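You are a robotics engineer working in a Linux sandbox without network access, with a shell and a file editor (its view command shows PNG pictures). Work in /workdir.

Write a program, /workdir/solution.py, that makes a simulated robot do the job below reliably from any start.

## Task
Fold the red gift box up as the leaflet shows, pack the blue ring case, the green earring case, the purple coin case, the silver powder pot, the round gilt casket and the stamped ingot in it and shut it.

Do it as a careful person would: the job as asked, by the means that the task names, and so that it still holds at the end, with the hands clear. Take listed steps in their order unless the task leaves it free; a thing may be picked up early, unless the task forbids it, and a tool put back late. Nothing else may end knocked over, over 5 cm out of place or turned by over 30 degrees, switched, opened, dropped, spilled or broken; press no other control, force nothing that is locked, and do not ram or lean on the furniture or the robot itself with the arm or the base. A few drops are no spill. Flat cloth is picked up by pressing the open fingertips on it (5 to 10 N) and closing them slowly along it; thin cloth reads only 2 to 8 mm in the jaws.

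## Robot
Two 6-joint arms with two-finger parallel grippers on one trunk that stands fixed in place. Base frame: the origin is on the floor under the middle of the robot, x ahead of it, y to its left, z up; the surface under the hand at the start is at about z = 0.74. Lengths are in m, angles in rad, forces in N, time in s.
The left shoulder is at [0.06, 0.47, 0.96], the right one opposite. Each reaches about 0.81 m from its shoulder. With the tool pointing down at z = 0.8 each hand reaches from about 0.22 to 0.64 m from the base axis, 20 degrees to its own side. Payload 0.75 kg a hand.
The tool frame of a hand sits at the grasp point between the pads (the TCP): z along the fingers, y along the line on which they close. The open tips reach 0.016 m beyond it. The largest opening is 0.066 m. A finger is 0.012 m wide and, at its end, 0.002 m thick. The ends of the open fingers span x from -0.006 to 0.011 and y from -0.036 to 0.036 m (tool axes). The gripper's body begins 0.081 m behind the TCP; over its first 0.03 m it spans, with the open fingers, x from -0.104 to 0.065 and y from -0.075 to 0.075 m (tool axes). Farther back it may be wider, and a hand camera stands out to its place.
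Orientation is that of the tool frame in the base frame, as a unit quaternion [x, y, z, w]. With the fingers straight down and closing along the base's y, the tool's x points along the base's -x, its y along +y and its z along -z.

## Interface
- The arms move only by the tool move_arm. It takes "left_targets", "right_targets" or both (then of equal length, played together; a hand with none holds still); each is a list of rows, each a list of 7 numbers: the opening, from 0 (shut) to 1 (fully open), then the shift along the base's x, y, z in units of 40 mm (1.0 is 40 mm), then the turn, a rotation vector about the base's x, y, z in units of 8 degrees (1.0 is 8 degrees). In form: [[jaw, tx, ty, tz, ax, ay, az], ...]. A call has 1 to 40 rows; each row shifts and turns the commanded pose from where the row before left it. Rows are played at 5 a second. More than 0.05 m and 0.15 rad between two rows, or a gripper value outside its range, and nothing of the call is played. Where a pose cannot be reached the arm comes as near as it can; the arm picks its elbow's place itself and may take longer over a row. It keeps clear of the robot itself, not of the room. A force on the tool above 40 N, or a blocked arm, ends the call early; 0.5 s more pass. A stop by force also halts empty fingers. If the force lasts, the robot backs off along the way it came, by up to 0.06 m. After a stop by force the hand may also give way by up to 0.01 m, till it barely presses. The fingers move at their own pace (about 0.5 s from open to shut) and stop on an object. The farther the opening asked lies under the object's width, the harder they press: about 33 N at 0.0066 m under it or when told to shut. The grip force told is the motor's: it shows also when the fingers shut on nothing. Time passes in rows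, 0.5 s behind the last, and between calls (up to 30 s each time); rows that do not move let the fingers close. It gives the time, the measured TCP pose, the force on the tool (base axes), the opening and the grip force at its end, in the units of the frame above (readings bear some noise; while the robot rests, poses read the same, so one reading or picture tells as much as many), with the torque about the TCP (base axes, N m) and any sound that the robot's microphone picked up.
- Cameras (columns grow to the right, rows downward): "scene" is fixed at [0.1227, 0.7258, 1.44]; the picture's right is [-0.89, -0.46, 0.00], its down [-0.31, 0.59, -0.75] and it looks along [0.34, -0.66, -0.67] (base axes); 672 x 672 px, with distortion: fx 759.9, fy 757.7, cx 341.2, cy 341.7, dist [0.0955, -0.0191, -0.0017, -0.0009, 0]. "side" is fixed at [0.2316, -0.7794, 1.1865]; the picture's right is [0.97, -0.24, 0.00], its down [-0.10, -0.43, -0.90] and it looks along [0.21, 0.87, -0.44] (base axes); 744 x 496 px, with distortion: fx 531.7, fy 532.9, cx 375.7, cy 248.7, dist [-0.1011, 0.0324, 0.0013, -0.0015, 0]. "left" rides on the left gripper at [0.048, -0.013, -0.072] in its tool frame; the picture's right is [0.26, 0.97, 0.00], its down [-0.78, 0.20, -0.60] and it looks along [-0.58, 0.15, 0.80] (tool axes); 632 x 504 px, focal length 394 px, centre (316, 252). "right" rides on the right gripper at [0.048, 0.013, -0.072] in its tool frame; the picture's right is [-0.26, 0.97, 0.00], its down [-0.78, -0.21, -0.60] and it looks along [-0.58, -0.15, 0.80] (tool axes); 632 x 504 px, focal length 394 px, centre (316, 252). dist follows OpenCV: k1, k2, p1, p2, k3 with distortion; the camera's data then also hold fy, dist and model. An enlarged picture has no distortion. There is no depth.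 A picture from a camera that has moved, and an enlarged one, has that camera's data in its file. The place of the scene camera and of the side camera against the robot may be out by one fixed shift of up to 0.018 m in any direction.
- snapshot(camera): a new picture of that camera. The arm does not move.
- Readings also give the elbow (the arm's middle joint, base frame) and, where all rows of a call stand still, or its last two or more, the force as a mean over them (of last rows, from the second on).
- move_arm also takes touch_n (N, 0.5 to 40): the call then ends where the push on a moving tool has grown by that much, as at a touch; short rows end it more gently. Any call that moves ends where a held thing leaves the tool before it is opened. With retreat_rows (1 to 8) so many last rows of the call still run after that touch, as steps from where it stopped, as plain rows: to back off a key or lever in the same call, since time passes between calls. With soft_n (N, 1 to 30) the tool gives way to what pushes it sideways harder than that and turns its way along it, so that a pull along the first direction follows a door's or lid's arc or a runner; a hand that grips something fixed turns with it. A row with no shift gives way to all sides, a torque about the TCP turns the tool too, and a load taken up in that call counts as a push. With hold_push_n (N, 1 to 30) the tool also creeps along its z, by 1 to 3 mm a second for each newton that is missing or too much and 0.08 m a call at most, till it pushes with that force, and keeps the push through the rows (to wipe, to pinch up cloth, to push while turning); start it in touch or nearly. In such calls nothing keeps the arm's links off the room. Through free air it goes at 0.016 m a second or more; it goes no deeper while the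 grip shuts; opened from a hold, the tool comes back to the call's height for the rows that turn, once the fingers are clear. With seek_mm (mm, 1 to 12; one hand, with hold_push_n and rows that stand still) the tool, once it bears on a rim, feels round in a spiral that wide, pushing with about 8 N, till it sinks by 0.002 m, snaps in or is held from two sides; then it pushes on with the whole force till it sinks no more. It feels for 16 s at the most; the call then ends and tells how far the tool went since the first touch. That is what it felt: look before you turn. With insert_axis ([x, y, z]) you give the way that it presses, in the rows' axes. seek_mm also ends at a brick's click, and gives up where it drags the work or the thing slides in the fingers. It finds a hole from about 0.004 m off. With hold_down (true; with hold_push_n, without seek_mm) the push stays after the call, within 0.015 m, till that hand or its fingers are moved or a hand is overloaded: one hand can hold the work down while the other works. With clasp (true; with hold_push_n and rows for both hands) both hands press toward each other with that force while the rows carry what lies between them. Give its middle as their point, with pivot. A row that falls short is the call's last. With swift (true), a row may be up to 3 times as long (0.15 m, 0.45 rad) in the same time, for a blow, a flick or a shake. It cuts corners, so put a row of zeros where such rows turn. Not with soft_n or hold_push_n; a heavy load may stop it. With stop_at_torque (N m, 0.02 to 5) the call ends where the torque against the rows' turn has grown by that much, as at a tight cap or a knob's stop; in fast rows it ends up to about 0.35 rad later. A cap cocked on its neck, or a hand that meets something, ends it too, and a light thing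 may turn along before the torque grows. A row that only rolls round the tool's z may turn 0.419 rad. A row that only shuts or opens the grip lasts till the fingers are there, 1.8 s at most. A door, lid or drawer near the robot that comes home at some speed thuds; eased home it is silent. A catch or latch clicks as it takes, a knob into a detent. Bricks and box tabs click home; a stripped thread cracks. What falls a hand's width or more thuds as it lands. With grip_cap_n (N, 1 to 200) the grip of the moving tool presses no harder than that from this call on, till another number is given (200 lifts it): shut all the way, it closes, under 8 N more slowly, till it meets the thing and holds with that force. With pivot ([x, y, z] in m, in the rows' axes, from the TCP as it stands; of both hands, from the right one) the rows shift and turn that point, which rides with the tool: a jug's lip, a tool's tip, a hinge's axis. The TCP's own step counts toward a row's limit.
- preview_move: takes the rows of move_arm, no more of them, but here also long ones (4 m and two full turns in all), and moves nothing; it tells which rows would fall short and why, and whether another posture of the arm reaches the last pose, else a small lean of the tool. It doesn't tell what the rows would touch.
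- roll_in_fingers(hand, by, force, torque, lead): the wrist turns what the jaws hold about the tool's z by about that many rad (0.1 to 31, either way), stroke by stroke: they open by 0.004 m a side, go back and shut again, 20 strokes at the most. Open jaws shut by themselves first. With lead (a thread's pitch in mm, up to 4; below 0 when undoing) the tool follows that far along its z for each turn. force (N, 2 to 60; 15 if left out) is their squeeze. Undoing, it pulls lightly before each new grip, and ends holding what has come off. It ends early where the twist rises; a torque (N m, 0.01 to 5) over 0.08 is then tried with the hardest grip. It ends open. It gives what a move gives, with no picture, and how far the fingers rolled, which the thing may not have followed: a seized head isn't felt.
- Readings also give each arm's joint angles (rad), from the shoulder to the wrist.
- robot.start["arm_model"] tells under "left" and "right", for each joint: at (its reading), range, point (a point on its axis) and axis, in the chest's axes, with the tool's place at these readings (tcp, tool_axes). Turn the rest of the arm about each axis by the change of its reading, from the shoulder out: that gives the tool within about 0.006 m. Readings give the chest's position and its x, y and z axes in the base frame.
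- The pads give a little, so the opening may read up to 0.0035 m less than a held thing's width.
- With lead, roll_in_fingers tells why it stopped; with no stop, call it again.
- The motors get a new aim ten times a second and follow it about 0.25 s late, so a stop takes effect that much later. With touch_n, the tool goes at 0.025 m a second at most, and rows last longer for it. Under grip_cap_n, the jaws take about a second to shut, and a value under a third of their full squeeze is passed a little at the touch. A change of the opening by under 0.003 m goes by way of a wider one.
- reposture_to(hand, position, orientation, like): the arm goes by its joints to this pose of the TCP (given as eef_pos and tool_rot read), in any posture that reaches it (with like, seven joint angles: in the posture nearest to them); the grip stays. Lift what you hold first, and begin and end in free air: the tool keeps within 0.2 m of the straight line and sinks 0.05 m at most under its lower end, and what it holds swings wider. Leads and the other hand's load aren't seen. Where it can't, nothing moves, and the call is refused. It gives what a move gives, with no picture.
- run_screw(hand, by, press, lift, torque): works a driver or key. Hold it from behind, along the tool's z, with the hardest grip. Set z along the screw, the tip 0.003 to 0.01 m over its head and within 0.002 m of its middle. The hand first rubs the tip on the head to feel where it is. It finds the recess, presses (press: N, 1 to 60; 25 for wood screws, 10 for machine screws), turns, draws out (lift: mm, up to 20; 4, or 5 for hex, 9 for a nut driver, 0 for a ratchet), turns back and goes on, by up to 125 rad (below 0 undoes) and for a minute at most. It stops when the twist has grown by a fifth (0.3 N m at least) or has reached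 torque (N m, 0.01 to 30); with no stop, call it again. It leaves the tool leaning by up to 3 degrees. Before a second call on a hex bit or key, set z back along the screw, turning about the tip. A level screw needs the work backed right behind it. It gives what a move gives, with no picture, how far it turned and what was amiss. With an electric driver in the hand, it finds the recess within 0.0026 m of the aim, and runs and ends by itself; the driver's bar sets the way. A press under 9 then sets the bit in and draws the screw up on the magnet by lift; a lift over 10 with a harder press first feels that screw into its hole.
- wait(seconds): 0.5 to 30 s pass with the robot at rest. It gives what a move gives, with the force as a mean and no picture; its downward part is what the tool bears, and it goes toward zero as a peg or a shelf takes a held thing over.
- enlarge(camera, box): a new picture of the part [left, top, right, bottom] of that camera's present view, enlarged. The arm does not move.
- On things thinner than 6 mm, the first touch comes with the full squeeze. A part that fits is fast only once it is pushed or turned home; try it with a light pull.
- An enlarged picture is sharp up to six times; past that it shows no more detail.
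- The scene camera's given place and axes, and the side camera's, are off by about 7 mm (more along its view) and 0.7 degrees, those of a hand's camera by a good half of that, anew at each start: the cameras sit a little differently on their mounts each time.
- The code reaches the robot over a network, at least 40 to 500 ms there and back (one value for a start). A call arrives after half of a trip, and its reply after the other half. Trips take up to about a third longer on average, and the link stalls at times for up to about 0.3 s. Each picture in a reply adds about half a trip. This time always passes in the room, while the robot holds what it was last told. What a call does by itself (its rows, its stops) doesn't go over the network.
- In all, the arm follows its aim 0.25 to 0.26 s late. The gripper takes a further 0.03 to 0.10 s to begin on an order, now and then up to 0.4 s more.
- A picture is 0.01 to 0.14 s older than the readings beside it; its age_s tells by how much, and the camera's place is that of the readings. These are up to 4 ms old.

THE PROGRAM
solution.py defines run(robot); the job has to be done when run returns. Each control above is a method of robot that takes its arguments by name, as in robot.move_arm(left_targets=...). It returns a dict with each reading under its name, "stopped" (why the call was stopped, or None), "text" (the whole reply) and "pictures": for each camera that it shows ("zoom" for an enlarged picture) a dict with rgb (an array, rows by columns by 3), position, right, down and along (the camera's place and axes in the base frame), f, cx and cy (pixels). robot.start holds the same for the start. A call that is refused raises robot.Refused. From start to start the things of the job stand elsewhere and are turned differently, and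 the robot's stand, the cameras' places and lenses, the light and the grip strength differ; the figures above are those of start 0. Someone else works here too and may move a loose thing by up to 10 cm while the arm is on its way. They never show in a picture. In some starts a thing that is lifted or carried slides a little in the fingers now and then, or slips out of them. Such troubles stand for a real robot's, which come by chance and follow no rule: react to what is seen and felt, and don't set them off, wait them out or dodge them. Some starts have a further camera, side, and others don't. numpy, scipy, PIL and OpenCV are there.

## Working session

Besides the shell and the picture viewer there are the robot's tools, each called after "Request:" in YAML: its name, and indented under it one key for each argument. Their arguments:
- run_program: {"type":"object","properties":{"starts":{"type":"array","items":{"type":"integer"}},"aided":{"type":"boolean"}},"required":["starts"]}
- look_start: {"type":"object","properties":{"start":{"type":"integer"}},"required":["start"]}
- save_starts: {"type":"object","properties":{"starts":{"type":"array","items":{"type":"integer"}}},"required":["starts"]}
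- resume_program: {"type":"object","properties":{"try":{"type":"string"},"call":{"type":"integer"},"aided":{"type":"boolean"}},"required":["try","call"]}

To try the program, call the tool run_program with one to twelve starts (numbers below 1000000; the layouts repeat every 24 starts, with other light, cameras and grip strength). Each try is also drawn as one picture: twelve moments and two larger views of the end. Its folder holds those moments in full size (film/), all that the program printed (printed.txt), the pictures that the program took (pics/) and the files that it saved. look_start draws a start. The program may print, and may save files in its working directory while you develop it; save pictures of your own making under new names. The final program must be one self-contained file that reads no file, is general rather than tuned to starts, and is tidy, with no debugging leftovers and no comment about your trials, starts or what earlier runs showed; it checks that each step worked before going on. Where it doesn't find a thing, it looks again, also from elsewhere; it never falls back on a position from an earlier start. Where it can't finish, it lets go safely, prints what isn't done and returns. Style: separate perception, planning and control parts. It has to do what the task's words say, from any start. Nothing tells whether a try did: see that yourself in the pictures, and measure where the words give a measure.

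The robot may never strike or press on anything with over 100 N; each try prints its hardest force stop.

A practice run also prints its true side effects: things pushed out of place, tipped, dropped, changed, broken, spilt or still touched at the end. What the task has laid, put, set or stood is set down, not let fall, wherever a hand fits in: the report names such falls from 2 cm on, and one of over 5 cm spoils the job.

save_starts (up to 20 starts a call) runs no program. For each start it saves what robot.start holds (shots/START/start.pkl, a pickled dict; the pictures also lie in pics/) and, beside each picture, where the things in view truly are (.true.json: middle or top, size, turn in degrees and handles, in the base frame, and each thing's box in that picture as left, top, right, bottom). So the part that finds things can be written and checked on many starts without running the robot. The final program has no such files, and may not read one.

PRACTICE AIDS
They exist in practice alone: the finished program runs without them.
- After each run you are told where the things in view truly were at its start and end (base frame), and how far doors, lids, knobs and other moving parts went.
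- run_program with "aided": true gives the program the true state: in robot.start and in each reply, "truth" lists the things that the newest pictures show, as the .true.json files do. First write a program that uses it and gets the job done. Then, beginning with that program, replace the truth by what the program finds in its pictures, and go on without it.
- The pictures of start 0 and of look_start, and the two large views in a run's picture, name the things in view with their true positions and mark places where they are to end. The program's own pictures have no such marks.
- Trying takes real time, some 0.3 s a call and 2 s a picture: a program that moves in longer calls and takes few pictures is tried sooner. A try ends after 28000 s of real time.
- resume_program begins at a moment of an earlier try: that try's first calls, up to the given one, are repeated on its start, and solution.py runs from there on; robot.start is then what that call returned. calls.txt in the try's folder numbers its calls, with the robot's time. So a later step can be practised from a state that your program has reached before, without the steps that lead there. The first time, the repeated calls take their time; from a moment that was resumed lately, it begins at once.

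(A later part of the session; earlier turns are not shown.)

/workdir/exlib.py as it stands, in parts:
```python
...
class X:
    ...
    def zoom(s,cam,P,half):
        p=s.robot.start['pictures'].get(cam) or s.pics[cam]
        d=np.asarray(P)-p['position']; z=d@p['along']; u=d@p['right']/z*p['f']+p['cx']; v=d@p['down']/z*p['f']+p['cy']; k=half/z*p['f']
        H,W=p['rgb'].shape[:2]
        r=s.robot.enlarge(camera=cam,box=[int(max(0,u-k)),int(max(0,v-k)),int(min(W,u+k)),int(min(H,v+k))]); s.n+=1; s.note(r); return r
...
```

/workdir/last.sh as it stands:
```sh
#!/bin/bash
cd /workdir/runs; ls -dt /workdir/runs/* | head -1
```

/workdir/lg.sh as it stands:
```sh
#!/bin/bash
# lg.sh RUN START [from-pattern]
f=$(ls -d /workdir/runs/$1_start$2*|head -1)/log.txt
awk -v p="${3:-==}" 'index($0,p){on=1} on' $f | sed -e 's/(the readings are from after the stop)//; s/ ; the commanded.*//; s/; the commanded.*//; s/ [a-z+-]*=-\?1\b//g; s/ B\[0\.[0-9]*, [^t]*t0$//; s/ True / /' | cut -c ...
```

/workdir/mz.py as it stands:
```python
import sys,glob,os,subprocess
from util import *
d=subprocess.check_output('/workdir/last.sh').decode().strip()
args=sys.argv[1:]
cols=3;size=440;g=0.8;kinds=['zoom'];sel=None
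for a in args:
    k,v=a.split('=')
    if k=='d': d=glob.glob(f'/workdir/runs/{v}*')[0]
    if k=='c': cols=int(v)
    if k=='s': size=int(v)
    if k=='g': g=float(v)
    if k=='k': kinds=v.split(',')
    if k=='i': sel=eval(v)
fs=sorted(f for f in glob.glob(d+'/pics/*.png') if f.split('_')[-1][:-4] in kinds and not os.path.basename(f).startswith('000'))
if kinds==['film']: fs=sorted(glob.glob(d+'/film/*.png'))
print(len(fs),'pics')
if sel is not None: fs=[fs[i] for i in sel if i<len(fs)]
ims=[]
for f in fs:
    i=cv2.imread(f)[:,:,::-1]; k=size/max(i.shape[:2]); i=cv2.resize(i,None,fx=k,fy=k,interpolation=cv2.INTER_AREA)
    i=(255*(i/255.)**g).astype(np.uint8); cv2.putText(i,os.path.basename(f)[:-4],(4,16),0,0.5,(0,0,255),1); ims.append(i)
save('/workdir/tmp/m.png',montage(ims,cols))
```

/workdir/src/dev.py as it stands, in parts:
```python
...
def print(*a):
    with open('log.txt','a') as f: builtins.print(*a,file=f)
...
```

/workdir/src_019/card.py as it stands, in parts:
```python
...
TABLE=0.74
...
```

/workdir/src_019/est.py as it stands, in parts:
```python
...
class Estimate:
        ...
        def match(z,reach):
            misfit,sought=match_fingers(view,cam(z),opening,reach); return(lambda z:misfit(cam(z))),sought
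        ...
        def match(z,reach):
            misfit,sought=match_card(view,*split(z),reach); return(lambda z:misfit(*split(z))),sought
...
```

```bash
cd /workdir && for s in 3 7 12 16 17 20; do echo "--- $s"; ./lg.sh 020 $s "== raise" | grep -E "^#[0-9]+ (raise11|roll5|roll7|roll8)" | head -4 | sed -E 's/ [rl] e\[.*\|//' | cut -c1-150; done; python3 - <<'E'
import glob,cv2,numpy as np
ims=[]
for s in (3,16,20):
    f=sorted(glob.glob(f'/workdir/runs/020_start{s}/pics/*zoom.png'))[0]; im=cv2.imread(f); ims.append(cv2.resize(im,(640,int(640*im.shape[0]/im.shape[1]))))
h=min(i.shape[0] for i in ims); cv2.imwrite('/workdir/tmp/m.png',np.hstack([i[:h] for i in ims]))
E
```

```text
--- 3
#171 raise11 bear+=85 inner=18 bear-=85 top=3 side+=82 front=37
#174 roll5 top=9 inner=25 front=92 bear+=85 fear+=101 fear-=100 bear-=85
#176 roll7 top=39 inner=39 front=96 bear+=85 fear-=123 fear+=132 bear-=85
#177 roll8 top=40 inner=37 front=95 bear+=85 fear+=118 fear-=118 bear-=85
--- 7
#198 raise11 bear+=85 inner=24 side+=82 top=4 bear-=86 front=31
#201 roll5 top=8 inner=30 front=91 bear+=85 fear+=96 fear-=94 side+=80
#203 roll7 top=24 inner=49 front=98 bear+=85 fear-=124 fear+=142 side+=77
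#204 roll8 top=26 inner=47 front=99 bear+=85 fear+=138 fear-=127 side+=76
--- 12
#169 raise11 bear+=86 inner=20 bear-=86 top=3 side+=81 front=34
#172 roll5 top=8 inner=27 front=92 bear+=86 fear-=96 fear+=97 bear-=86
#174 roll7 top=32 inner=46 front=96 bear+=86 fear-=119 fear+=129 bear-=86
#175 roll8 top=33 inner=46 front=95 bear+=86 fear+=122 fear-=120 bear-=86
--- 16
#167 raise11 bear+=85 inner=21 bear-=86 top=3 side+=80 front=36 side-=79
#170 roll5 inner=29 top=8 front=91 bear+=85 fear-=93 fear+=93 bear-=86
#172 roll7 top=23 inner=61 front=94 bear+=85 fear+=108 fear-=108 bear-=86
#173 roll8 top=20 inner=70 front=93 bear+=85 fear+=105 fear-=104 bear-=86
--- 17
#166 raise11 bear+=85 inner=19 bear-=86 top=3 side+=80 front=36
#169 roll5 top=9 inner=27 front=93 bear+=85 fear+=102 fear-=102 bear-=86
#171 roll7 top=33 inner=43 front=97 bear+=85 fear+=130 fear-=123 bear-=86
#172 roll8 top=34 inner=43 front=96 bear+=85 fear+=123 fear-=123 bear-=86
--- 20
#185 raise11 bear+=86 inner=31 bear-=83 top=2 side+=82 front=28
#188 roll5 top=6 inner=38 front=91 bear+=86 fear-=91 fear+=91 bear-=83
#190 roll7 top=16 inner=77 front=93 bear+=86 fear+=105 fear-=103 bear-=83
#191 roll8 top=11 inner=89 front=92 bear+=86 fear+=100 fear-=99 bear-=83
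```

View /workdir/tmp/m.png

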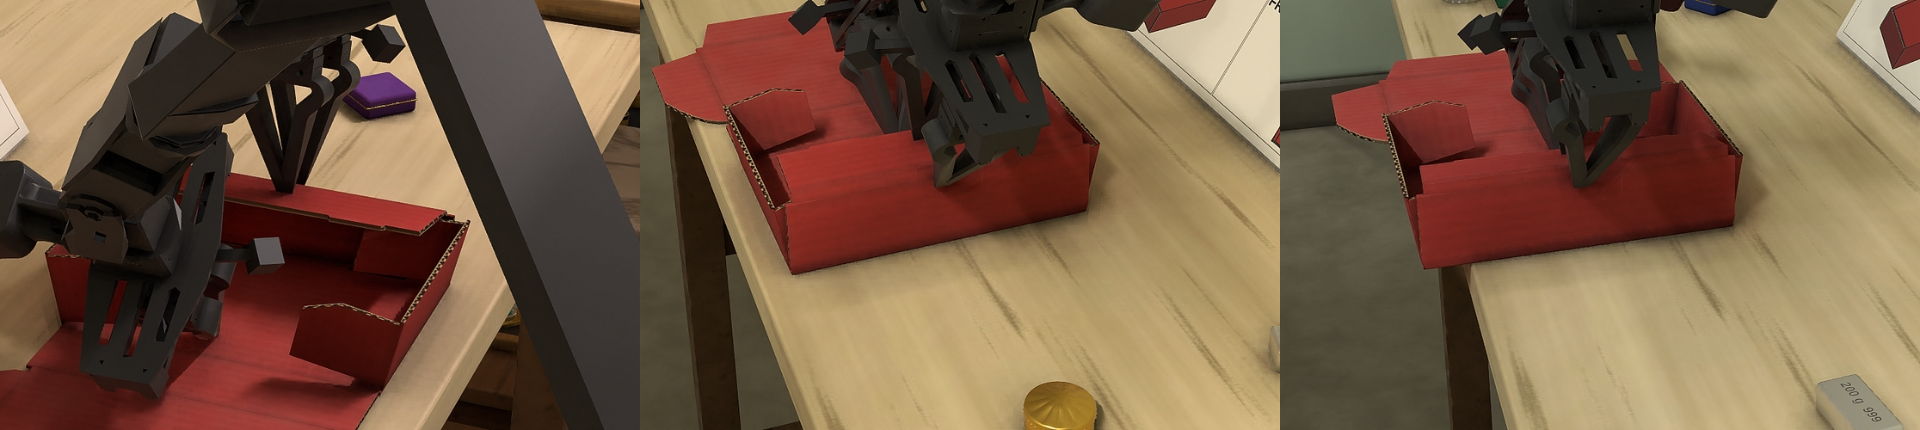

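```bash
cd /workdir && for s in 7 16 17 10; do echo "--- $s"; ./lg.sh 020 $s | awk '/== bear/{exit} {print}' | grep -E "==|wrap|dwell|TEXT|Fail|VISION|felt|drag|turn" | sed -E 's/ r\[[^]]*\]//; s/; the commanded.*//; s/ B\[0.([0-9]+), (-?)0.([0-9]+), [0-9.]+\]/ B\1,\2\3/' | cut -c1-128 | head -$([ $s = 10 ] && echo 14 || echo 26); done; tail -4 runs/020_start10/log.txt
```

```text
--- 7
== slide [10, 10] [ 0.4574 -0.0691  0.3455]
#17 drag l e[-2.8 2.3 0.2] F[3 -8 4] o0.1 g25 | 
#17 drag r e[5.2 -6.6 0.3] F[-7 -9 12] o0.0 g25 | 
   felt [0.4336 0.0555 0.038 ]
== side- left lean 10
#28 turn->56,48 l e[1.7 0.3 -4.8] F[-8 2 17] o34.4 g0 | 
#34 turn->57,48 l e[2.4 4.2 -4.2] F[-0 2 3] o35.1 g0 | side-=23
   TEXT stopped in row 9 (left hand): the held thing left the tool
#35 turn->57,48 l e[2.2 4.2 -3.7] F[-6 6 3] o35.7 g0 | side-=23
   TEXT stopped in row 1 (left hand): the held thing left the tool
#36 turn->57,48 l e[2.9 4.1 -4.7] F[4 -8 8] o34.4 g0 | side-=23
#42 turn->74,45 l e[-3.0 0.4 -1.2] F[-12 7 18] o37.1 g10 | side-=77
#47 wrap a22->146,12 l e[-5.8 1.2 -0.2] F[3 -4 21] o10.9 g6 | side-=136 bear-=-3 fear-=-3
#48 dwell3 l e[-5.7 1.2 -0.2] F[2 -3 22] o10.9 g6 | side-=136 bear-=-3 fear-=-3
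   TEXT stopped in row 3 (left hand): the force on the tool passed its limit at 40 N
== carry left 0 [0.4385 0.0406 0.0908] [0.405 0.06  0.   ]
   felt [0.4074 0.0596 0.0002]
== side+ left lean 16
#67 turn->55,48 l e[-3.6 2.0 -4.0] F[1 2 21] o38.5 g0 | 
#77 turn->54,48 l e[-3.8 -2.1 -6.1] F[-4 4 24] o33.6 g0 |
#88 turn->55,48 l e[-0.2 -1.0 -5.3] F[-1 2 24] o34.8 g0 | side+=14
#94 turn->67,47 l e[0.9 3.3 -1.5] F[0 1 25] o42.4 g13 | side+=66
#100 turn->81,43 l e[-6.4 -0.2 -5.9] F[3 -1 20] o28.1 g0 | side+=110
#105 wrap a33->146,19 l e[5.9 3.5 2.3] F[1 0 2] o20.4 g1 | side+=131 side-=77
   TEXT stopped in row 23 (left hand): the held thing left the tool
#106 wrap a33->146,19 l e[4.2 5.5 -0.3] F[6 -6 16] o17.6 g2 | side+=135
--- 16
== slide [10, 10] [ 0.43   -0.0543  0.2872]
#17 drag l e[0.9 2.1 0.8] F[4 -7 4] o0.0 g24 |
#17 drag r e[6.2 -9.4 -0.4] F[-9 -11 11] o0.0 g26 |
   felt [0.4359 0.0527 0.0298]
== side- left lean 10
#28 turn->56,48 l e[3.3 0.8 -4.1] F[-8 2 14] o35.3 g0 |
#34 turn->57,48 l e[-6.1 -0.7 -0.9] F[-13 6 22] o43.0 g6 | side-=53
#40 turn->74,45 l e[-0.4 -0.9 -1.1] F[-10 7 22] o39.3 g9 | side-=88
#45 wrap a26->146,15 l e[-5.1 0.6 -0.4] F[4 -5 18] o13.0 g0 | side-=132
#46 dwell3 l e[-5.0 0.5 -0.3] F[3 -3 20] o13.0 g0 | side-=132
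   VISION FAILED, truth used
#52 wrap a47->147,27 l e[-7.7 0.2 -0.2] F[5 -4 19] o25.1 g1 | side-=139 bear-=-9 fear-=-9
#53 dwell3 l e[-7.5 0.2 -0.4] F[3 -3 20] o24.8 g1 | side-=140 bear-=-12 fear-=-12
== carry left 0 [0.444  0.0451 0.0896] [0.405 0.06  0.   ]
   felt [ 0.4063  0.0581 -0.0067]
== side+ left lean 14
#72 turn->55,48 l e[4.0 1.3 -1.1] F[8 -2 21] o42.9 g11 | side+=52
#79 turn->74,45 l e[4.2 1.8 -1.7] F[5 -2 23] o38.5 g12 | side+=75
#84 wrap a22->146,13 l e[7.8 5.3 -0.7] F[1 2 14] o9.4 g0 | side+=118
#85 dwell3 l e[7.9 5.3 -0.6] F[-0 1 15] o9.7 g0 | side+=118
#90 wrap a41->147,23 l e[3.0 0.5 1.3] F[-2 1 18] o22.5 g5 | side+=144 bear+=-15 fear+=-15 side-=81
#91 dwell3 l e[2.9 0.5 0.8] F[-1 2 17] o22.2 g5 | side+=144 bear+=-18 fear+=-18 side-=81
== carry left 0 [0.3817 0.0618 0.0441] [0.395 0.05  0.   ]
   felt [ 0.3932  0.0507 -0.0016]
--- 17
== slide [10, 10] [ 0.4212 -0.1055 -0.151 ]
#17 drag l e[-2.3 -3.7 0.8] F[7 -8 9] o0.0 g23 | 
#17 drag r e[9.6 -3.9 0.6] F[-6 -16 10] o0.0 g25 | 
   felt [0.435  0.0546 0.0427]
== side- left lean 12
#29 turn->56,48 l e[-5.3 -1.1 -1.0] F[-16 8 21] o43.5 g12 | side-=54
#35 turn->75,45 l e[-3.3 -0.2 -0.8] F[-13 6 22] o39.6 g8 | side-=83
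#40 wrap a24->146,14 l e[-7.2 0.6 -0.2] F[4 -4 22] o11.2 g0 | side-=134
#41 dwell3 l e[-7.1 0.6 -0.3] F[2 -3 22] o11.2 g0 | side-=134
   VISION FAILED, truth used
#47 wrap a47->147,27 l e[-4.8 0.3 0.9] F[0 0 3] o25.3 g1 | side-=140 bear-=-12 fear-=-12
   TEXT stopped in row 23 (left hand): the held thing left the tool
#48 wrap a47->147,27 l e[-4.3 0.3 0.3] F[1 -2 16] o25.7 g3 | side-=141 bear-=-13 fear-=-13
#49 dwell3 l e[-4.2 0.2 0.2] F[3 -4 15] o25.3 g2 | side-=142 bear-=-16 fear-=-16
== carry left 0 [0.4542 0.0418 0.0333] [0.405 0.06  0.   ]
   felt [ 0.4061  0.0588 -0.0093]
== side+ left lean 14
#67 turn->55,48 l e[-7.2 1.7 -5.5] F[3 1 20] o36.0 g0 | side+=15
#73 turn->68,47 l e[0.6 3.9 -1.2] F[2 3 24] o42.3 g11 | side+=66
#79 turn->81,42 l e[-5.9 0.1 -5.4] F[3 -1 22] o29.1 g0 | side+=109
== carry left 0 [0.3815 0.0602 0.0492] [0.405 0.06  0.   ]
   felt [ 0.4046  0.0586 -0.0099]
#94 wrap a33->146,18 l e[1.4 1.1 1.9] F[-3 3 21] o18.8 g8 | side+=145 bear+=-17 fear+=-17 side-=83
#95 dwell3 l e[1.2 1.0 1.6] F[-2 1 20] o17.5 g6 | side+=147 bear+=-24 fear+=-24 side-=83
--- 10
== slide [10, 10] [ 0.4299 -0.1041 -0.1429]
#17 drag l e[-2.0 -4.1 0.2] F[7 -8 10] o0.0 g26 | 
#17 drag r e[6.1 -2.7 -0.3] F[-5 -15 9] o0.0 g25 | 
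   felt [0.4329 0.0564 0.0304]
== side- left lean 14
#28 turn->56,48 l e[3.4 0.4 -4.4] F[-7 1 13] o35.1 g0 | 
#34 turn->57,48 l e[3.8 1.3 -4.4] F[-6 -1 14] o34.5 g0 |
#40 turn->57,48 l e[3.6 3.6 -4.2] F[-6 1 15] o34.7 g0 |
#46 turn->57,48 l e[2.9 1.2 -3.7] F[-2 -2 12] o36.1 g0 |
#52 turn->58,48 l e[4.2 2.3 -4.4] F[-6 1 15] o35.2 g0 |
#58 turn->59,48 l e[3.0 1.2 -4.2] F[-5 1 14] o35.0 g0 |
#64 turn->59,48 l e[4.0 2.6 -4.7] F[-9 2 13] o34.8 g0 |
#70 turn->60,48 l e[4.5 2.1 -4.8] F[3 -7 12] o34.4 g0 |
== carry left 0 [ 0.4334  0.0411 -0.0336] [0.405 0.06  0.   ]
  File "solution.py", line 462, in choose_grip
    raise Failed(f'no hand reaches the {name}')
<run_path>.Failed: no hand reaches the side+
```

```bash
cd /workdir && cat > st.py <<'E'
import re,glob,sys
for d in sorted(glob.glob(f'runs/{sys.argv[1]}_start*'),key=lambda d:int(d.split('start')[1])):
    out=[];cur=None
    for l in open(d+'/log.txt'):
        m=re.match(r'== (side.|wing.|flap|inner) (\w)\w* lean (\d+)',l)
        if m: cur=m.group(1); out.append(f'\n    {cur}{m.group(2)}{m.group(3)}:'); continue
        if l.startswith('== ') and 'carry' not in l: cur=None
        if not cur: continue
        if l.startswith('   lever'): lv=l.split()[1]+'/'+l.split()[3]
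        m=re.match(r'#\d+ shut . e\[\S+ \S+ (\S+)\].*F\[\S+ \S+ (\S+)\] o(\S+) g(\d+)',l)
        if m: out.append(f' P({lv} F{m.group(2)} o{float(m.group(3)):.0f} g{m.group(4)})')
        if re.match(r'#\d+ dwell',l): a=re.search(re.escape(cur)+r'=(-?\d+)',l.split('|')[1]); out.append(f' W{a.group(1) if a else "?"}')
        if 'passed its limit' in l: out.append('!')
        if 'VISION' in l: out.append('V')
        if re.match(r'#\d+ look . True|#\d+ look . \(',l) or ' look ' in l and 'False' not in l:
            a=re.search(re.escape(cur)+r'=(-?\d+)',l.split('|')[0]); out.append(f'>{a.group(1) if a else 0}')
    print(d[5:],''.join(out))
E
python3 st.py 020 | cut -c1-250
```

```text
020_start3 
    side-l14:>0 P(0.74/-2.3 F25 o58 g12)>24 P(0.2/-1.5 F17 o56 g12)>49 W125V>70 W151>88>86
    side+l16:>0 P(0.09/-2.3 F14 o56 g12)>14 P(0.77/-1.5 F14 o60 g12)>33 P(0.49/-1.5 F18 o44 g7)>56 W143>83 W147>87>87
    innerr4:>0 P(0.86/-2.0 F26 o57 g12)>8
    flapl4:>1 P(0.28/-3.4 F1 o29 g0)>1 P(0.18/-4.3 F6 o36 g6)>1 P(0.22/-3.8 F16 o39 g12)V>23 P(0.4/-1.5 F17 o44 g10)>38 W139>79 W166V>97 W169!>126
    wing-l6:V>0!>1!>1!>0 P(0.09/-4.4 F6 o52 g0)!>0 P(0.51/-3.0 F29 o48 g11)>4 P(-0.22/-3.4 F28 o49 g12)>33 W145V>83 W169>99>99
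020_start7 
    side-l10:>0 P(0.46/-3.5 F27 o63 g13)>0 P(0.54/-3.9 F25 o60 g11)>23 P(0.35/-1.5 F18 o52 g11)>36 W136!>107>106
    side+l16:>0 P(0.4/-1.9 F11 o54 g8)>0 P(0.52/-1.8 F14 o59 g12)>0 P(0.49/-2.0 F16 o58 g14)>14 P(0.18/-1.5 F13 o55 g9)>31 P(0.62/-1.5 F16 o44 g4)>56 W136>78 W149>87>87
    innerr4:>0 P(0.79/-2.3 F21 o56 g13)>4 P(0.59/-1.5 F18 o56 g12)>10
020_start10 
    side-l14:>0 P(0.43/-3.5 F26 o64 g11)>0 P(0.47/-3.9 F25 o62 g12)>0 P(0.6/-4.3 F27 o63 g13)>0 P(0.5/-4.7 F25 o61 g11)>0 P(0.49/-5.1 F28 o63 g13)>0 P(0.81/-5.5 F26 o62 g11)>0 P(0.4/-5.9 F23 o61 g12)>0 P(0.67/-6.3 F25 o63 g12)>1V
020_start12 
    side-l12:>0 P(0.51/-2.3 F24 o58 g12)>22 P(0.53/-1.5 F20 o53 g11)>37 W129>75 W140>83>83
    side+l14:>0 P(0.4/-1.9 F15 o58 g11)>8 P(0.55/-1.5 F13 o56 g9)>26 P(0.26/-1.5 F14 o50 g7)>49 W140>80 W147>86>86
    innerr4:>0 P(0.33/-2.7 F22 o56 g13)>10
    flapl4:>1 P(0.12/-3.9 F3 o32 g0)>1 P(0.31/-3.8 F5 o34 g5)>1 P(0.21/-4.0 F14 o36 g7)>1 P(0.17/-4.4 F20 o37 g12)>11 P(0.4/-1.5 F20 o48 g11)>33 P(0.36/-1.5 F17 o32 g6)>57 W160>92
    wing-l6:>0 P(0.35/-3.9 F14 o34 g3)>1 P(0.34/-4.3 F16 o36 g8)!!>2!!!>1!!!>0!!!>0!!!>0!!!>0!!!>0
    wing+l22:V>0!!>0>0
020_start13 
    side-l16:>0 P(0.92/-2.3 F24 o57 g11)>22 P(0.87/-1.5 F26 o55 g13)>39 W135V>78 W128>80 W137>82>82
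    side+l16:>0 P(0.34/-2.1 F16 o58 g12)>12 P(0.66/-1.5 F11 o53 g7)>14 P(0.4/-1.5 F12 o51 g8)>32>32>32 P(0.47/-1.5 F17 o45 g5)>57 W144>84>84
    innerr4:>0 P(0.59/-2.3 F20 o56 g13)>1 P(0.47/-1.5 F21 o55 g12)>14
    flapl4:>0 P(0.12/-3.9 F3 o24 g0)>3 P(0.23/-3.4 F4 o34 g2)>2 P(0.19/-4.0 F15 o36 g7)>3 P(0.7/-2.6 F21 o46 g12)>3 P(0.13/-4.8 F22 o35 g11)>2 P(0.08/-4.3 F25 o39 g10)>26 P(0.45/-1.5 F21 o43 g12)>42 W150!>117
    wing-l14:V!>0!!>0!!>1!!>1!!>0!!>1!!>1!!>1V>1
020_start15 
    side-l12:>0 P(0.76/-2.1 F25 o57 g11)>6 P(0.8/-2.3 F22 o56 g11)>26 P(0.44/-1.5 F24 o50 g11)>39 W138!>115V>79
    side+l14:>0 P(0.32/-2.3 F14 o60 g14)>14 P(0.78/-1.5 F13 o52 g8)>32 P(0.52/-1.5 F21 o36 g7)>58>58>58 W146>84>84
    innerr6:>0 P(0.72/-2.3 F22 o55 g12)>10
    flapl4:>0 P(0.44/-3.4 F1 o28 g3)>1 P(0.3/-3.8 F13 o36 g11)>2 P(0.33/-4.0 F19 o36 g10)>2 P(0.18/-4.4 F22 o36 g3)>2 P(-0.03/-3.0 F4 o48 g3)!!V>0!!!>1!!!!>0!!!>1
    wing-l8:>1!!!>1!!!>1!!!>1!!!>1!!!>1!!!>1!!!>1!!!>1
    wing+l24:>2! P(0.11/-3.9 F33 o44 g13)>39! W16>23 P(0.06/1.2 F-3 o0 g18)>14 P(0.16/-1.5 F6 o0 g9)>10 P(0.23/-1.5 F10 o0 g18)>10 P(0.27/-1.5 F9 o0 g0)>9 P(-0.53/1.2 F5 o10 g2)>11 P(0.49/-1.5 F17 o0 g7)V>10>10
020_start16 
    side-l10:>0 P(0.5/-3.5 F26 o61 g12)>0 P(0.58/-3.9 F24 o58 g12)>23 P(0.62/-1.5 F24 o56 g12)>44 W132V>75 W140>83>83
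    side+l14:>0 P(0.44/-1.9 F15 o59 g12)>23 P(0.51/-1.1 F13 o57 g8)>37 W118>66 W144>84>84
    innerr4:>0 P(0.73/-2.3 F24 o57 g13)>9
020_start17 
    side-l12:>0 P(0.35/-2.8 F24 o55 g13)>24 P(0.37/-1.5 F24 o55 g12)>41 W134V>76 W142>85>85
    side+l14:>0 P(0.37/-2.3 F11 o58 g11)>15 P(0.77/-1.5 F12 o58 g8)>32 P(0.44/-1.5 F17 o40 g6)>54>55>54 W147>84
    innerr4:>0 P(0.68/-2.3 F23 o55 g12)!>7
020_start19 
    side-l12:>0 P(0.76/-2.1 F21 o55 g12)>23 P(0.64/-1.5 F24 o56 g12)>39 W125!>109V>56
    side+l6:>0V>0>0 P(0.1/-3.5 F-2 o31 g1)>0V>0>0 P(0.12/-3.0 F-4 o12 g0)>0V>0>0 P(0.15/-4.3 F4 o30 g0)>0V>0>0 P(0.08/-4.2 F3 o42 g0)>1V>0>1 P(-0.13/-2.8 F-6 o31 g0)>0V>0>0 P(0.12/-5.0 F1 o24 g0)>0V>0>0 P(-0.05/-3.6 F-4 o30 g0)>0V>0>0 P(-0.01/-4.0 F-
020_start20 
    side-l16:>0 P(0.69/-3.5 F26 o57 g13)>27 P(0.65/-1.5 F22 o48 g12)>46 W129>74 W138>81 W144>86>86
    side+l16:>0 P(0.38/-2.3 F16 o56 g12)>14 P(0.28/-1.5 F13 o56 g8)>31 P(0.66/-1.5 F19 o42 g6)>57 W137>78>78>78 W149>87
    innerr4:>0 P(0.18/-2.3 F24 o56 g12)>6 P(0.72/-1.5 F22 o55 g13)>15
    flapl4:>0 P(0.25/-3.4 F8 o38 g8)>2 P(0.49/-2.7 F16 o45 g12)>16 P(0.26/-1.5 F19 o47 g11)>33 W108>76 W157V>91
    wing-l4:>0 P(0.34/-3.4 F2 o21 g0)V>0 P(-0.09/-2.0 F1 o56 g0)VV
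```

```bash
cd /workdir && f(){ sed -E 's/; the commanded.*//; s/ (bear|fear|side)[+-]=-?[0-9]+//g; s/ (inner|top|front)=-?[0-9]+//g' | cut -c1-140; }; ./lg.sh 020 12 "== flap" | head -22 | f; echo; ./lg.sh 020 12 "== wing-" | head -24 | f
```

```text
== flap left lean 4
#193 look l (64, 64, 0.3)  B[0.4072 -0.0505 0.4] |
#195 land l e[-2.6 0.9 10.2] r[-0.5 -0.7 -0.0] F[1 -2 4] o56.0 g0 |
   lever 0.12 tilt -3.9
#196 shut l e[-6.8 5.6 2.5] r[0.9 0.3 -0.7] F[-6 3 3] o31.9 g0 |
#197 turn->58,40 l e[0.3 -7.7 -3.2] r[-2.2 1.8 -4.6] F[-8 10 4] o28.2 g0 |
#199 look l (63, 63, 0.8) (40, 40) B[0.4068 -0.0502 0.4] |
   guess 27
#201 land l e[-3.6 4.4 3.1] r[0.3 0.0 -0.0] F[-0 -1 4] o56.0 g0 |
   lever 0.07 tilt -4.3
#202 level l e[-2.7 0.8 -0.9] r[0.6 0.2 -0.4] F[5 -4 -4] o56.0 g0 |
   lever 0.31 tilt -3.8
#203 shut l e[-6.8 6.9 -1.6] r[1.0 0.9 -0.5] F[-4 4 5] o34.4 g5 |
#204 turn->58,40 l e[-2.1 -5.8 -7.8] r[-1.0 2.4 -5.2] F[-9 10 7] o26.9 g0 |
#206 look l (65, 65, 1.0) (43, 43) B[0.4060 -0.0534 0.0] |
   guess 27
#208 land l e[-2.6 3.9 1.4] r[0.2 -0.1 -0.0] F[3 -2 18] o56.1 g0 |
   lever -0.58 tilt -4.7
#209 level l e[-0.4 0.2 -0.4] r[-0.1 -0.2 -0.6] F[-0 -0 6] o55.8 g0 |
   lever 0.21 tilt -4.0
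#210 shut l e[-0.9 5.4 -0.8] r[0.7 -0.2 0.0] F[-3 4 14] o35.5 g7 |
#211 turn->59,40 l e[1.7 0.3 -5.6] r[0.4 2.2 -4.8] F[-7 10 20] o30.2 g0 |

== wing- left lean 6
#242 look l (102, 126, 1.2)  B[0.4064 -0.0796 -5.8] flap=92 | flap=92
#244 land l e[-12.7 8.6 1.3] r[1.4 4.3 -1.3] F[3 -2 13] o55.4 g0 | flap=92
   lever 0.35 tilt -3.9
#245 shut l e[-9.7 8.1 -0.2] r[1.2 4.1 -1.5] F[-1 1 14] o34.0 g3 | flap=92
#246 turn->57,40 l e[-10.7 4.5 -6.8] r[7.2 4.7 2.9] F[-16 13 28] o27.1 g0 | flap=92
#248 look l (96, 110, 1.8) (38, 38) B[0.4114 -0.0832 -4.7] flap=93 | flap=91
   guess 27
#250 land l e[-12.5 7.4 1.0] r[1.2 3.5 -1.6] F[-2 1 18] o55.4 g0 | flap=91
   lever 0.34 tilt -4.3
#251 shut l e[-7.7 5.9 -0.5] r[0.9 3.0 -2.1] F[-2 3 16] o35.5 g8 | flap=91
#252 turn->59,40 l e[-7.4 3.1 -8.3] r[7.7 2.6 3.3] F[-13 11 32] o24.2 g0 | flap=91
   TEXT stopped in row 2 (left hand): the force on the tool passed its limit at 40 N
   TEXT stopped in row 3 (left hand): the force on the tool passed its limit at 56 N
#255 look l (74, 82, 1.1) (38, 38) B[0.4120 -0.0819 -3.9] flap=92 wing-=2 | flap=91
   guess 27
   TEXT stopped in row 4 (left hand): the force on the tool passed its limit at 51 N
#257 land l e[-7.8 2.4 15.3] r[6.4 33.1 10.6] F[-6 7 3] o54.2 g0 | flap=91
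   TEXT stopped in row 4 (left hand): the force on the tool passed its limit at 71 N
   lever -0.09 tilt -4.7
   TEXT stopped in row 6 (left hand): the force on the tool passed its limit at 56 N
#260 look l (61, 85, 1.4) (38, 38) B[0.4082 -0.0764 -2.5] flap=92 | flap=91
   guess 2
   TEXT stopped in row 4 (left hand): the force on the tool passed its limit at 54 N
```

```bash
cd /workdir && grep -h -i "click\|sound" runs/020_start*/log.txt | sort | uniq -c | cut -c1-160; f(){ sed -E 's/; the commanded.*//; s/ r\[[^]]*\]//; s/ (inner|top|front|fear.)=-?[0-9]+//g' | cut -c1-170; }; for s in 12 3; do ./lg.sh 020 $s "== shut" | f; done; python3 mz.py d=020_start12 k=zoom c=4 s=450 >/dev/null
```

```text
      1     A.zoom('scene',J.at(0,20,30),0.16); shut_lid(J); park(J,L,R); A.read(J.robot.wait(seconds=5)); A.zoom('side',J.at(0,20,50),0.15); A.report(L,'end');
     15 clicks 0
== shut 0 0
#362 lid l e[-4.9 5.1 -7.6] F[-1 0 -7] o0.1 g25 | flap=83 lid=28
#363 lid l e[-2.1 5.7 -11.8] F[-7 7 3] o0.1 g26 | lid=38 flap=83
#364 lid l e[-6.2 3.8 -14.2] F[-8 8 4] o0.1 g26 | lid=37 flap=83
#365 lid l e[-3.0 7.6 -5.5] F[-10 14 14] o0.1 g26 | lid=54 flap=83 back=96
#367 guide r e[16.0 -27.0 -15.3] F[-8 -17 -3] o0.2 g26 | lid=46 flap=88
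#368 in l e[5.2 8.5 2.9] F[-5 12 21] o0.1 g26 | lid=58 flap=144 back=95
#370 away r e[6.2 -10.4 -2.1] F[-8 -14 8] o0.2 g26 | flap=116 lid=80 back=89
#371 home l e[5.0 12.4 9.4] F[-1 1 4] o0.1 g26 | flap=109 lid=81 back=92
   TEXT stopped in row 8 (left hand): the force on the tool passed its limit at 40 N
#373 press l e[1.9 -3.1 -1.0] F[-1 1 2] o0.1 g26 | flap=108 lid=82 back=92
   TEXT stopped in row 4 (left hand): the force on the tool passed its limit at 43 N
#374 ease l e[-6.0 -8.0 -20.3] F[10 -8 1] o0.1 g26 | flap=105 lid=83 bear-=115 back=92
#376 off l e[-13.8 -15.7 -32.1] F[11 -8 -5] o0.1 g26 | flap=92 lid=49
#376 off r e[10.7 -22.9 -10.4] F[8 5 -7] o0.2 g26 | flap=92 lid=49
#378 end l e[-3.5 -16.6 -13.8] F[6 -2 -2] o0.1 g26 | lid=47 flap=92
clicks 0
== shut 0 0
#371 lid l e[7.0 8.3 -2.1] F[-3 5 -5] o0.1 g23 | flap=83 lid=5 wing-=100
#372 lid l e[5.5 2.6 -5.4] F[-8 8 3] o0.1 g23 | lid=11 flap=83 wing-=100
#373 lid l e[4.3 1.1 -5.2] F[-8 9 3] o0.1 g23 | lid=12 flap=83 wing-=100
#374 lid l e[20.4 6.8 16.9] F[-15 23 22] o0.1 g23 | lid=29 flap=75 wing-=100
#376 guide r e[6.3 -6.1 -0.6] F[-5 -8 5] o0.1 g25 | lid=56 flap=-67 wing-=99 back=87
#377 in l e[15.2 4.3 10.1] F[-10 16 19] o0.1 g23 | lid=58 flap=-72 wing-=99 back=90
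#379 away r e[5.0 -6.3 -0.2] F[-8 -11 9] o0.1 g26 | lid=74 flap=-40 wing-=99 back=91
#380 home l e[17.4 5.1 15.5] F[-2 2 3] o0.1 g24 | lid=76 flap=-44 wing-=99 back=92
   TEXT stopped in row 8 (left hand): the force on the tool passed its limit at 40 N
#382 press l e[0.1 1.8 -8.0] F[1 -2 18] o0.1 g23 | lid=85 flap=-61 back=90 wing-=99
#383 ease l e[2.6 2.7 -7.1] F[11 -11 -6] o0.1 g23 | lid=75 wing-=99
#385 off l e[5.3 0.2 -4.6] F[11 -8 -3] o0.1 g23 | flap=5 lid=48 wing-=99
#385 off r e[8.5 -15.3 -8.4] F[8 5 -6] o0.1 g25 | flap=5 lid=48 wing-=99
#387 end l e[0.1 -0.3 4.5] F[6 -2 -1] o0.1 g23 | flap=5 lid=48 wing-=99
clicks 0
```

View /workdir/tmp/m.png

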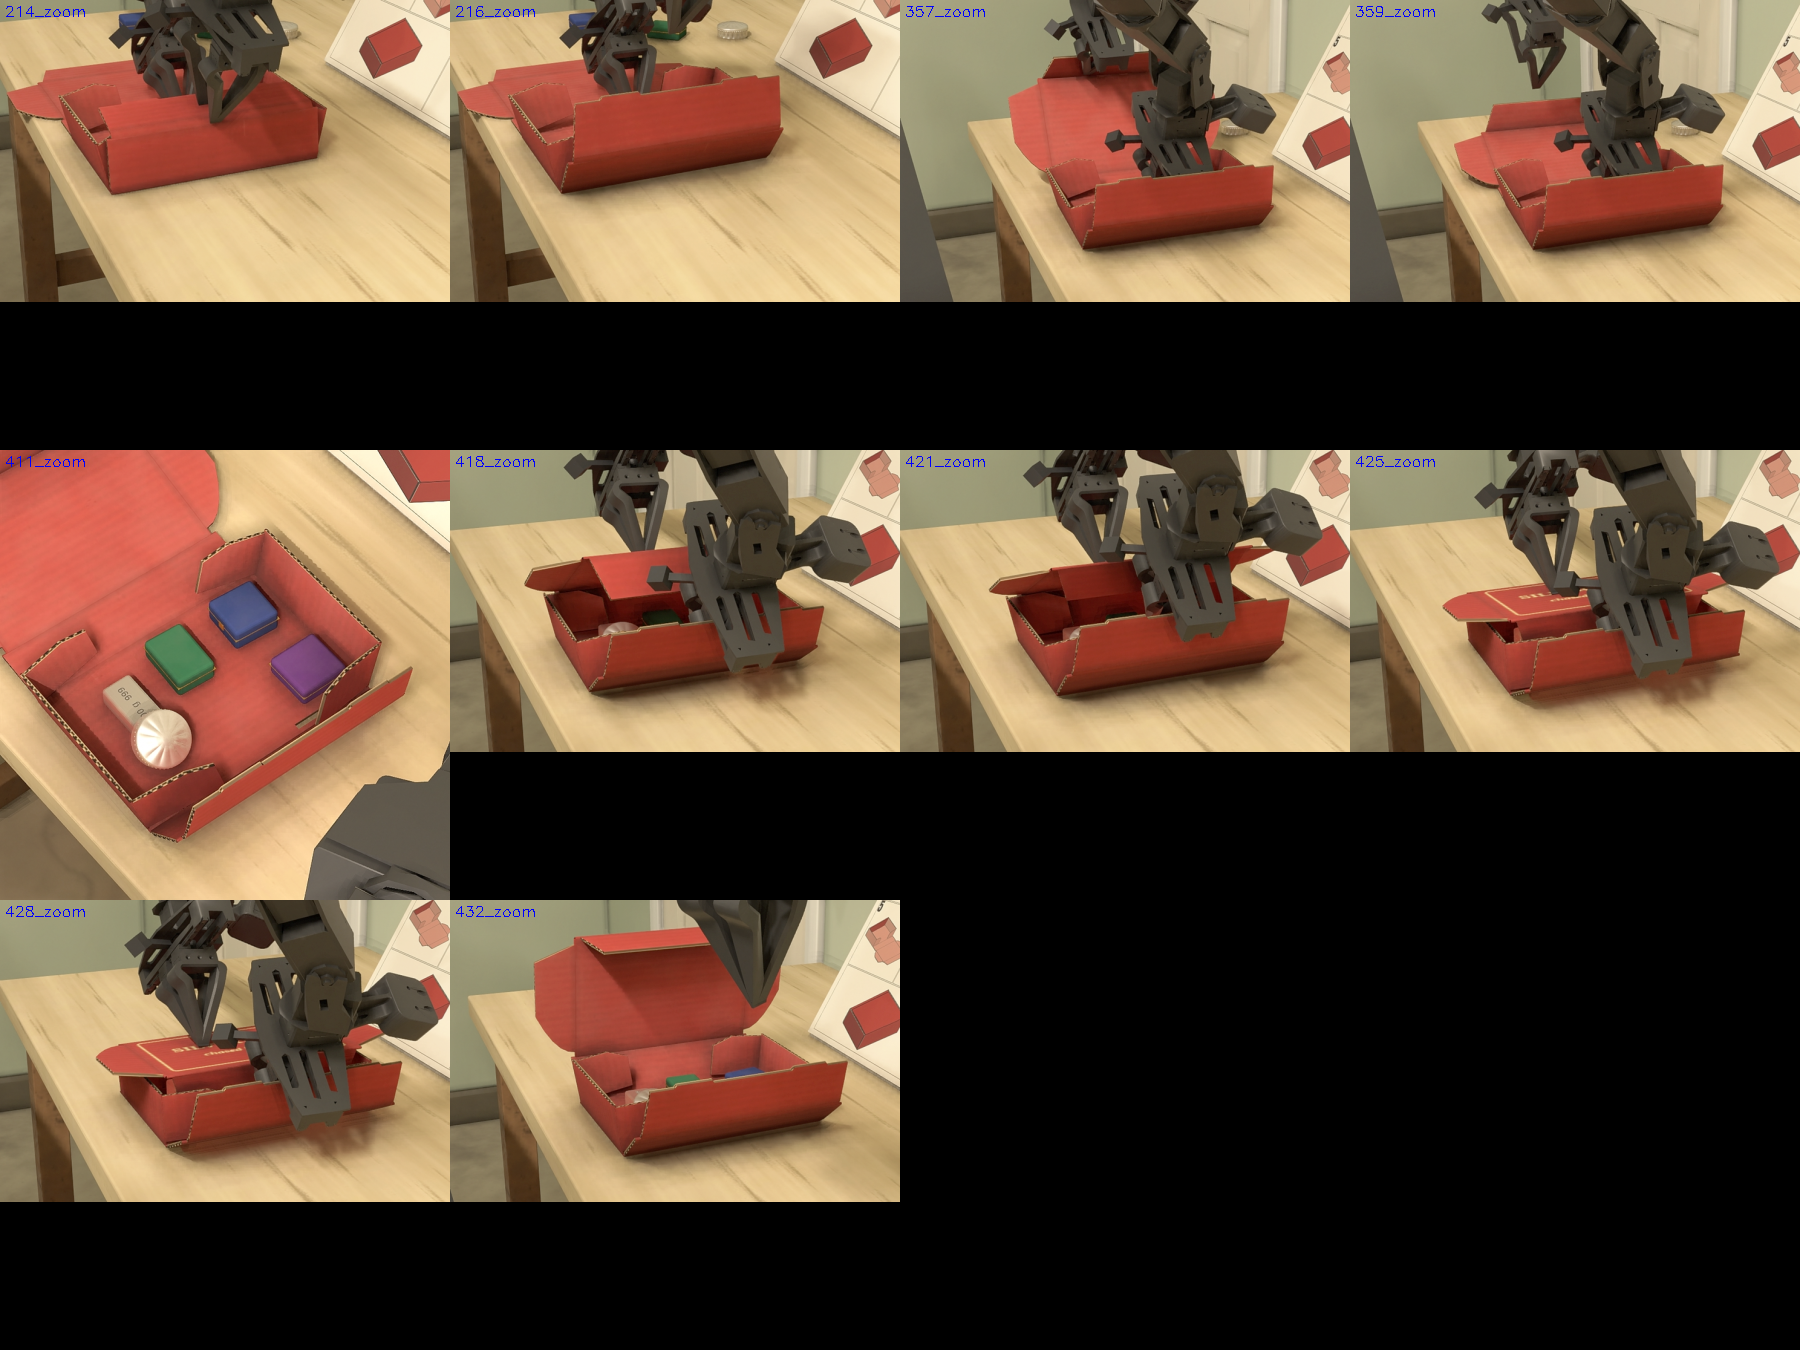

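```bash
cd /workdir && cat > ts.py <<'E'
import re,sys
run,key=sys.argv[1],sys.argv[2]
for s in sys.argv[3:]:
    out=[];last=None
    for l in open(f'runs/{run}_start{s}/log.txt'):
        if l.startswith('=='): out.append('|'+l.split()[1])
        elif '|' in l:
            m=re.search(r'(?<![a-z])'+re.escape(key)+r'=(-?\d+)',l.split('|')[1])
            if m and m.group(1)!=last: last=m.group(1); out.append(l.split()[1][:2]+last)
    print(s,key,' '.join(out)[:620])
E
python3 ts.py 020 side+ 3 7 17; python3 ts.py 020 side- 17 16;  python3 ts.py 019 side- 3; python3 ts.py 020 fear- 17
```

```text
3 side+ |slide |side- |carry |side+ sh1 tu14 sh15 tu66 lo32 sh41 tu108 lo55 wr142 dw143 lo82 wr146 dw147 lo86 |carry |bear- |bear+ gr88 ro85 |carry |fear- |fear+ gr87 ro85 of86 |inner |raise ra82 |roll of78 |carry |flap |wing- |carry |lift |pack |pack |pack |pack |pack |pack |shut
7 side+ |slide |side- |carry |side+ sh2 tu1 tu14 sh15 tu66 lo31 sh43 tu110 lo56 wr131 wr135 dw136 lo78 wr146 dw149 lo87 |carry |bear- |bear+ ro85 dw84 of85 |carry |fear- |fear+ gr86 of87 |inner |raise ra82 |roll ro80 ro79 ro77 ro76 of74 |roll
17 side+ |slide |side- |carry |side+ tu15 sh17 tu66 lo32 sh48 tu109 lo54 |carry wr145 dw147 lo83 |bear- |bear+ gr88 ro83 of84 |carry |fear- |fear+ gr87 ro86 of84 |inner |raise ra80 |roll of76 |roll ro77 of79
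17 side- |slide |side- tu54 lo24 tu83 lo40 wr134 lo76 wr140 wr141 dw142 lo83 |carry gr84 lo83 |side+ |carry |bear- gr86 ro81 of83 |bear+ |carry ca84 lo83 |fear- gr87 ro84 |fear+ |inner |raise |roll |roll of79
16 side- |slide |side- tu1 tu53 lo24 tu88 lo42 wr132 lo75 wr139 dw140 lo82 |carry gr83 lo82 |side+ wr81 |carry gr82 |bear- gr87 ro84 dw85 of82 |bear+ |carry gr81 ca80 |fear- gr87 ro85 of82 |fear+ |inner |raise ra79 |roll |roll of78
3 side- |side- tu23 sh24 tu76 lo37 wr130 lo68 wr112 wr115 lo72 wr140 wr142 dw145 lo86 |carry ca87 lo86 |side+ dw85 |carry gr86 |bear- dw85 of86 |bear+ |carry |fear- gr87 ro84 of86 |fear+ |inner |front lo87 |carry
17 fear- |slide |side- wr-12 wr-13 dw-16 lo-4 |carry |side+ |carry |bear- |bear+ |carry |fear- ro154 of79 |fear+ |inner |raise |roll ro85 ro102 ro122 ro123 |roll ro82 ro91 ro99 ro103 ro107
```

```bash
cd /workdir
cat lib.py util.py | head -60; python3 - <<'E'
import glob,cv2,numpy as np
rows=[]
for s in (10,20):
    fs=sorted(glob.glob(f'/workdir/runs/020_start{s}/pics/0[0-2]*_[lr]*.png'))[:12]
    ims=[cv2.resize(cv2.imread(f),(300,240)) for f in fs]; rows+=[np.hstack(ims[0::2]),np.hstack(ims[1::2])]
cv2.imwrite('/workdir/tmp/m.png',np.vstack(rows))
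E
```

```text
import os
for f in ('kin','geo','card','est','ctl','job','fold'): exec(open(f'/workdir/src/{f}.py').read())
from util import *
np.set_printoptions(precision=3,suppress=True,linewidth=200)
def overlay(v,cam,angles,k=1,info=None):
    im=cv2.resize(v.rgb,None,fx=k,fy=k,interpolation=cv2.INTER_CUBIC).copy()
    idx,uv,n=outline(v,cam,panel_poses(angles))
    for p in uv: cv2.circle(im,tuple(np.round(((p+0.5)*k-0.5)*16).astype(int).tolist()),16,(0,255,255),-1,cv2.LINE_AA,4)
    return im
import numpy as np, cv2, json, pickle, glob
def load(s): return pickle.load(open(f'/workdir/shots/{s}/start.pkl','rb'))
def truth(s):
    d={}
    for f in glob.glob(f'/workdir/shots/{s}/pics/*.true.json'):
        for t in json.load(open(f))['things']: d[t['name']]=t
    return d
def loadpic(path):
    p=json.load(open(path[:-4]+'.json'))
    for k in ('position','right','down','along','dist'):
        if k in p: p[k]=np.array(p[k])
    p['rgb']=cv2.imread(path)[:,:,::-1].copy()
    return p
def proj(p,P):
    P=np.asarray(P,float)-p['position']
    x=P@p['right'];y=P@p['down'];z=P@p['along']
    x=x/z;y=y/z
    if p.get('dist') is not None:
        k1,k2,p1,p2,k3=p['dist']; r2=x*x+y*y; g=1+k1*r2+k2*r2*r2+k3*r2**3
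        x,y=x*g+2*p1*x*y+p2*(r2+2*x*x), y*g+p1*(r2+2*y*y)+2*p2*x*y
    return np.stack([x*p['f']+p['cx'],y*p.get('fy',p['f'])+p['cy']],-1)
def topdown(p,c,yaw,xr,yr,res,z=0.743):
    xs=np.arange(xr[0],xr[1],res); ys=np.arange(yr[0],yr[1],res)
    X,Y=np.meshgrid(xs,ys)
    cs,sn=np.cos(yaw),np.sin(yaw)
    P=np.stack([c[0]+cs*X-sn*Y,c[1]+sn*X+cs*Y,np.full_like(X,z)],-1)
    uv=proj(p,P).astype(np.float32)-0.5
    return cv2.remap(p['rgb'],uv[...,0],uv[...,1],cv2.INTER_LINEAR)
def save(n,im): cv2.imwrite(n,im[:,:,::-1] if im.ndim==3 else im)
def montage(ims,cols,size=None):
    if size: ims=[cv2.resize(i,size,interpolation=cv2.INTER_AREA) for i in ims]
    h=max(i.shape[0] for i in ims);w=max(i.shape[1] for i in ims)
    rows=(len(ims)+cols-1)//cols
    M=np.zeros((rows*h,cols*w,3),np.uint8)
    for k,i in enumerate(ims): M[k//cols*h:k//cols*h+i.shape[0],k%cols*w:k%cols*w+i.shape[1]]=i
    return M
```

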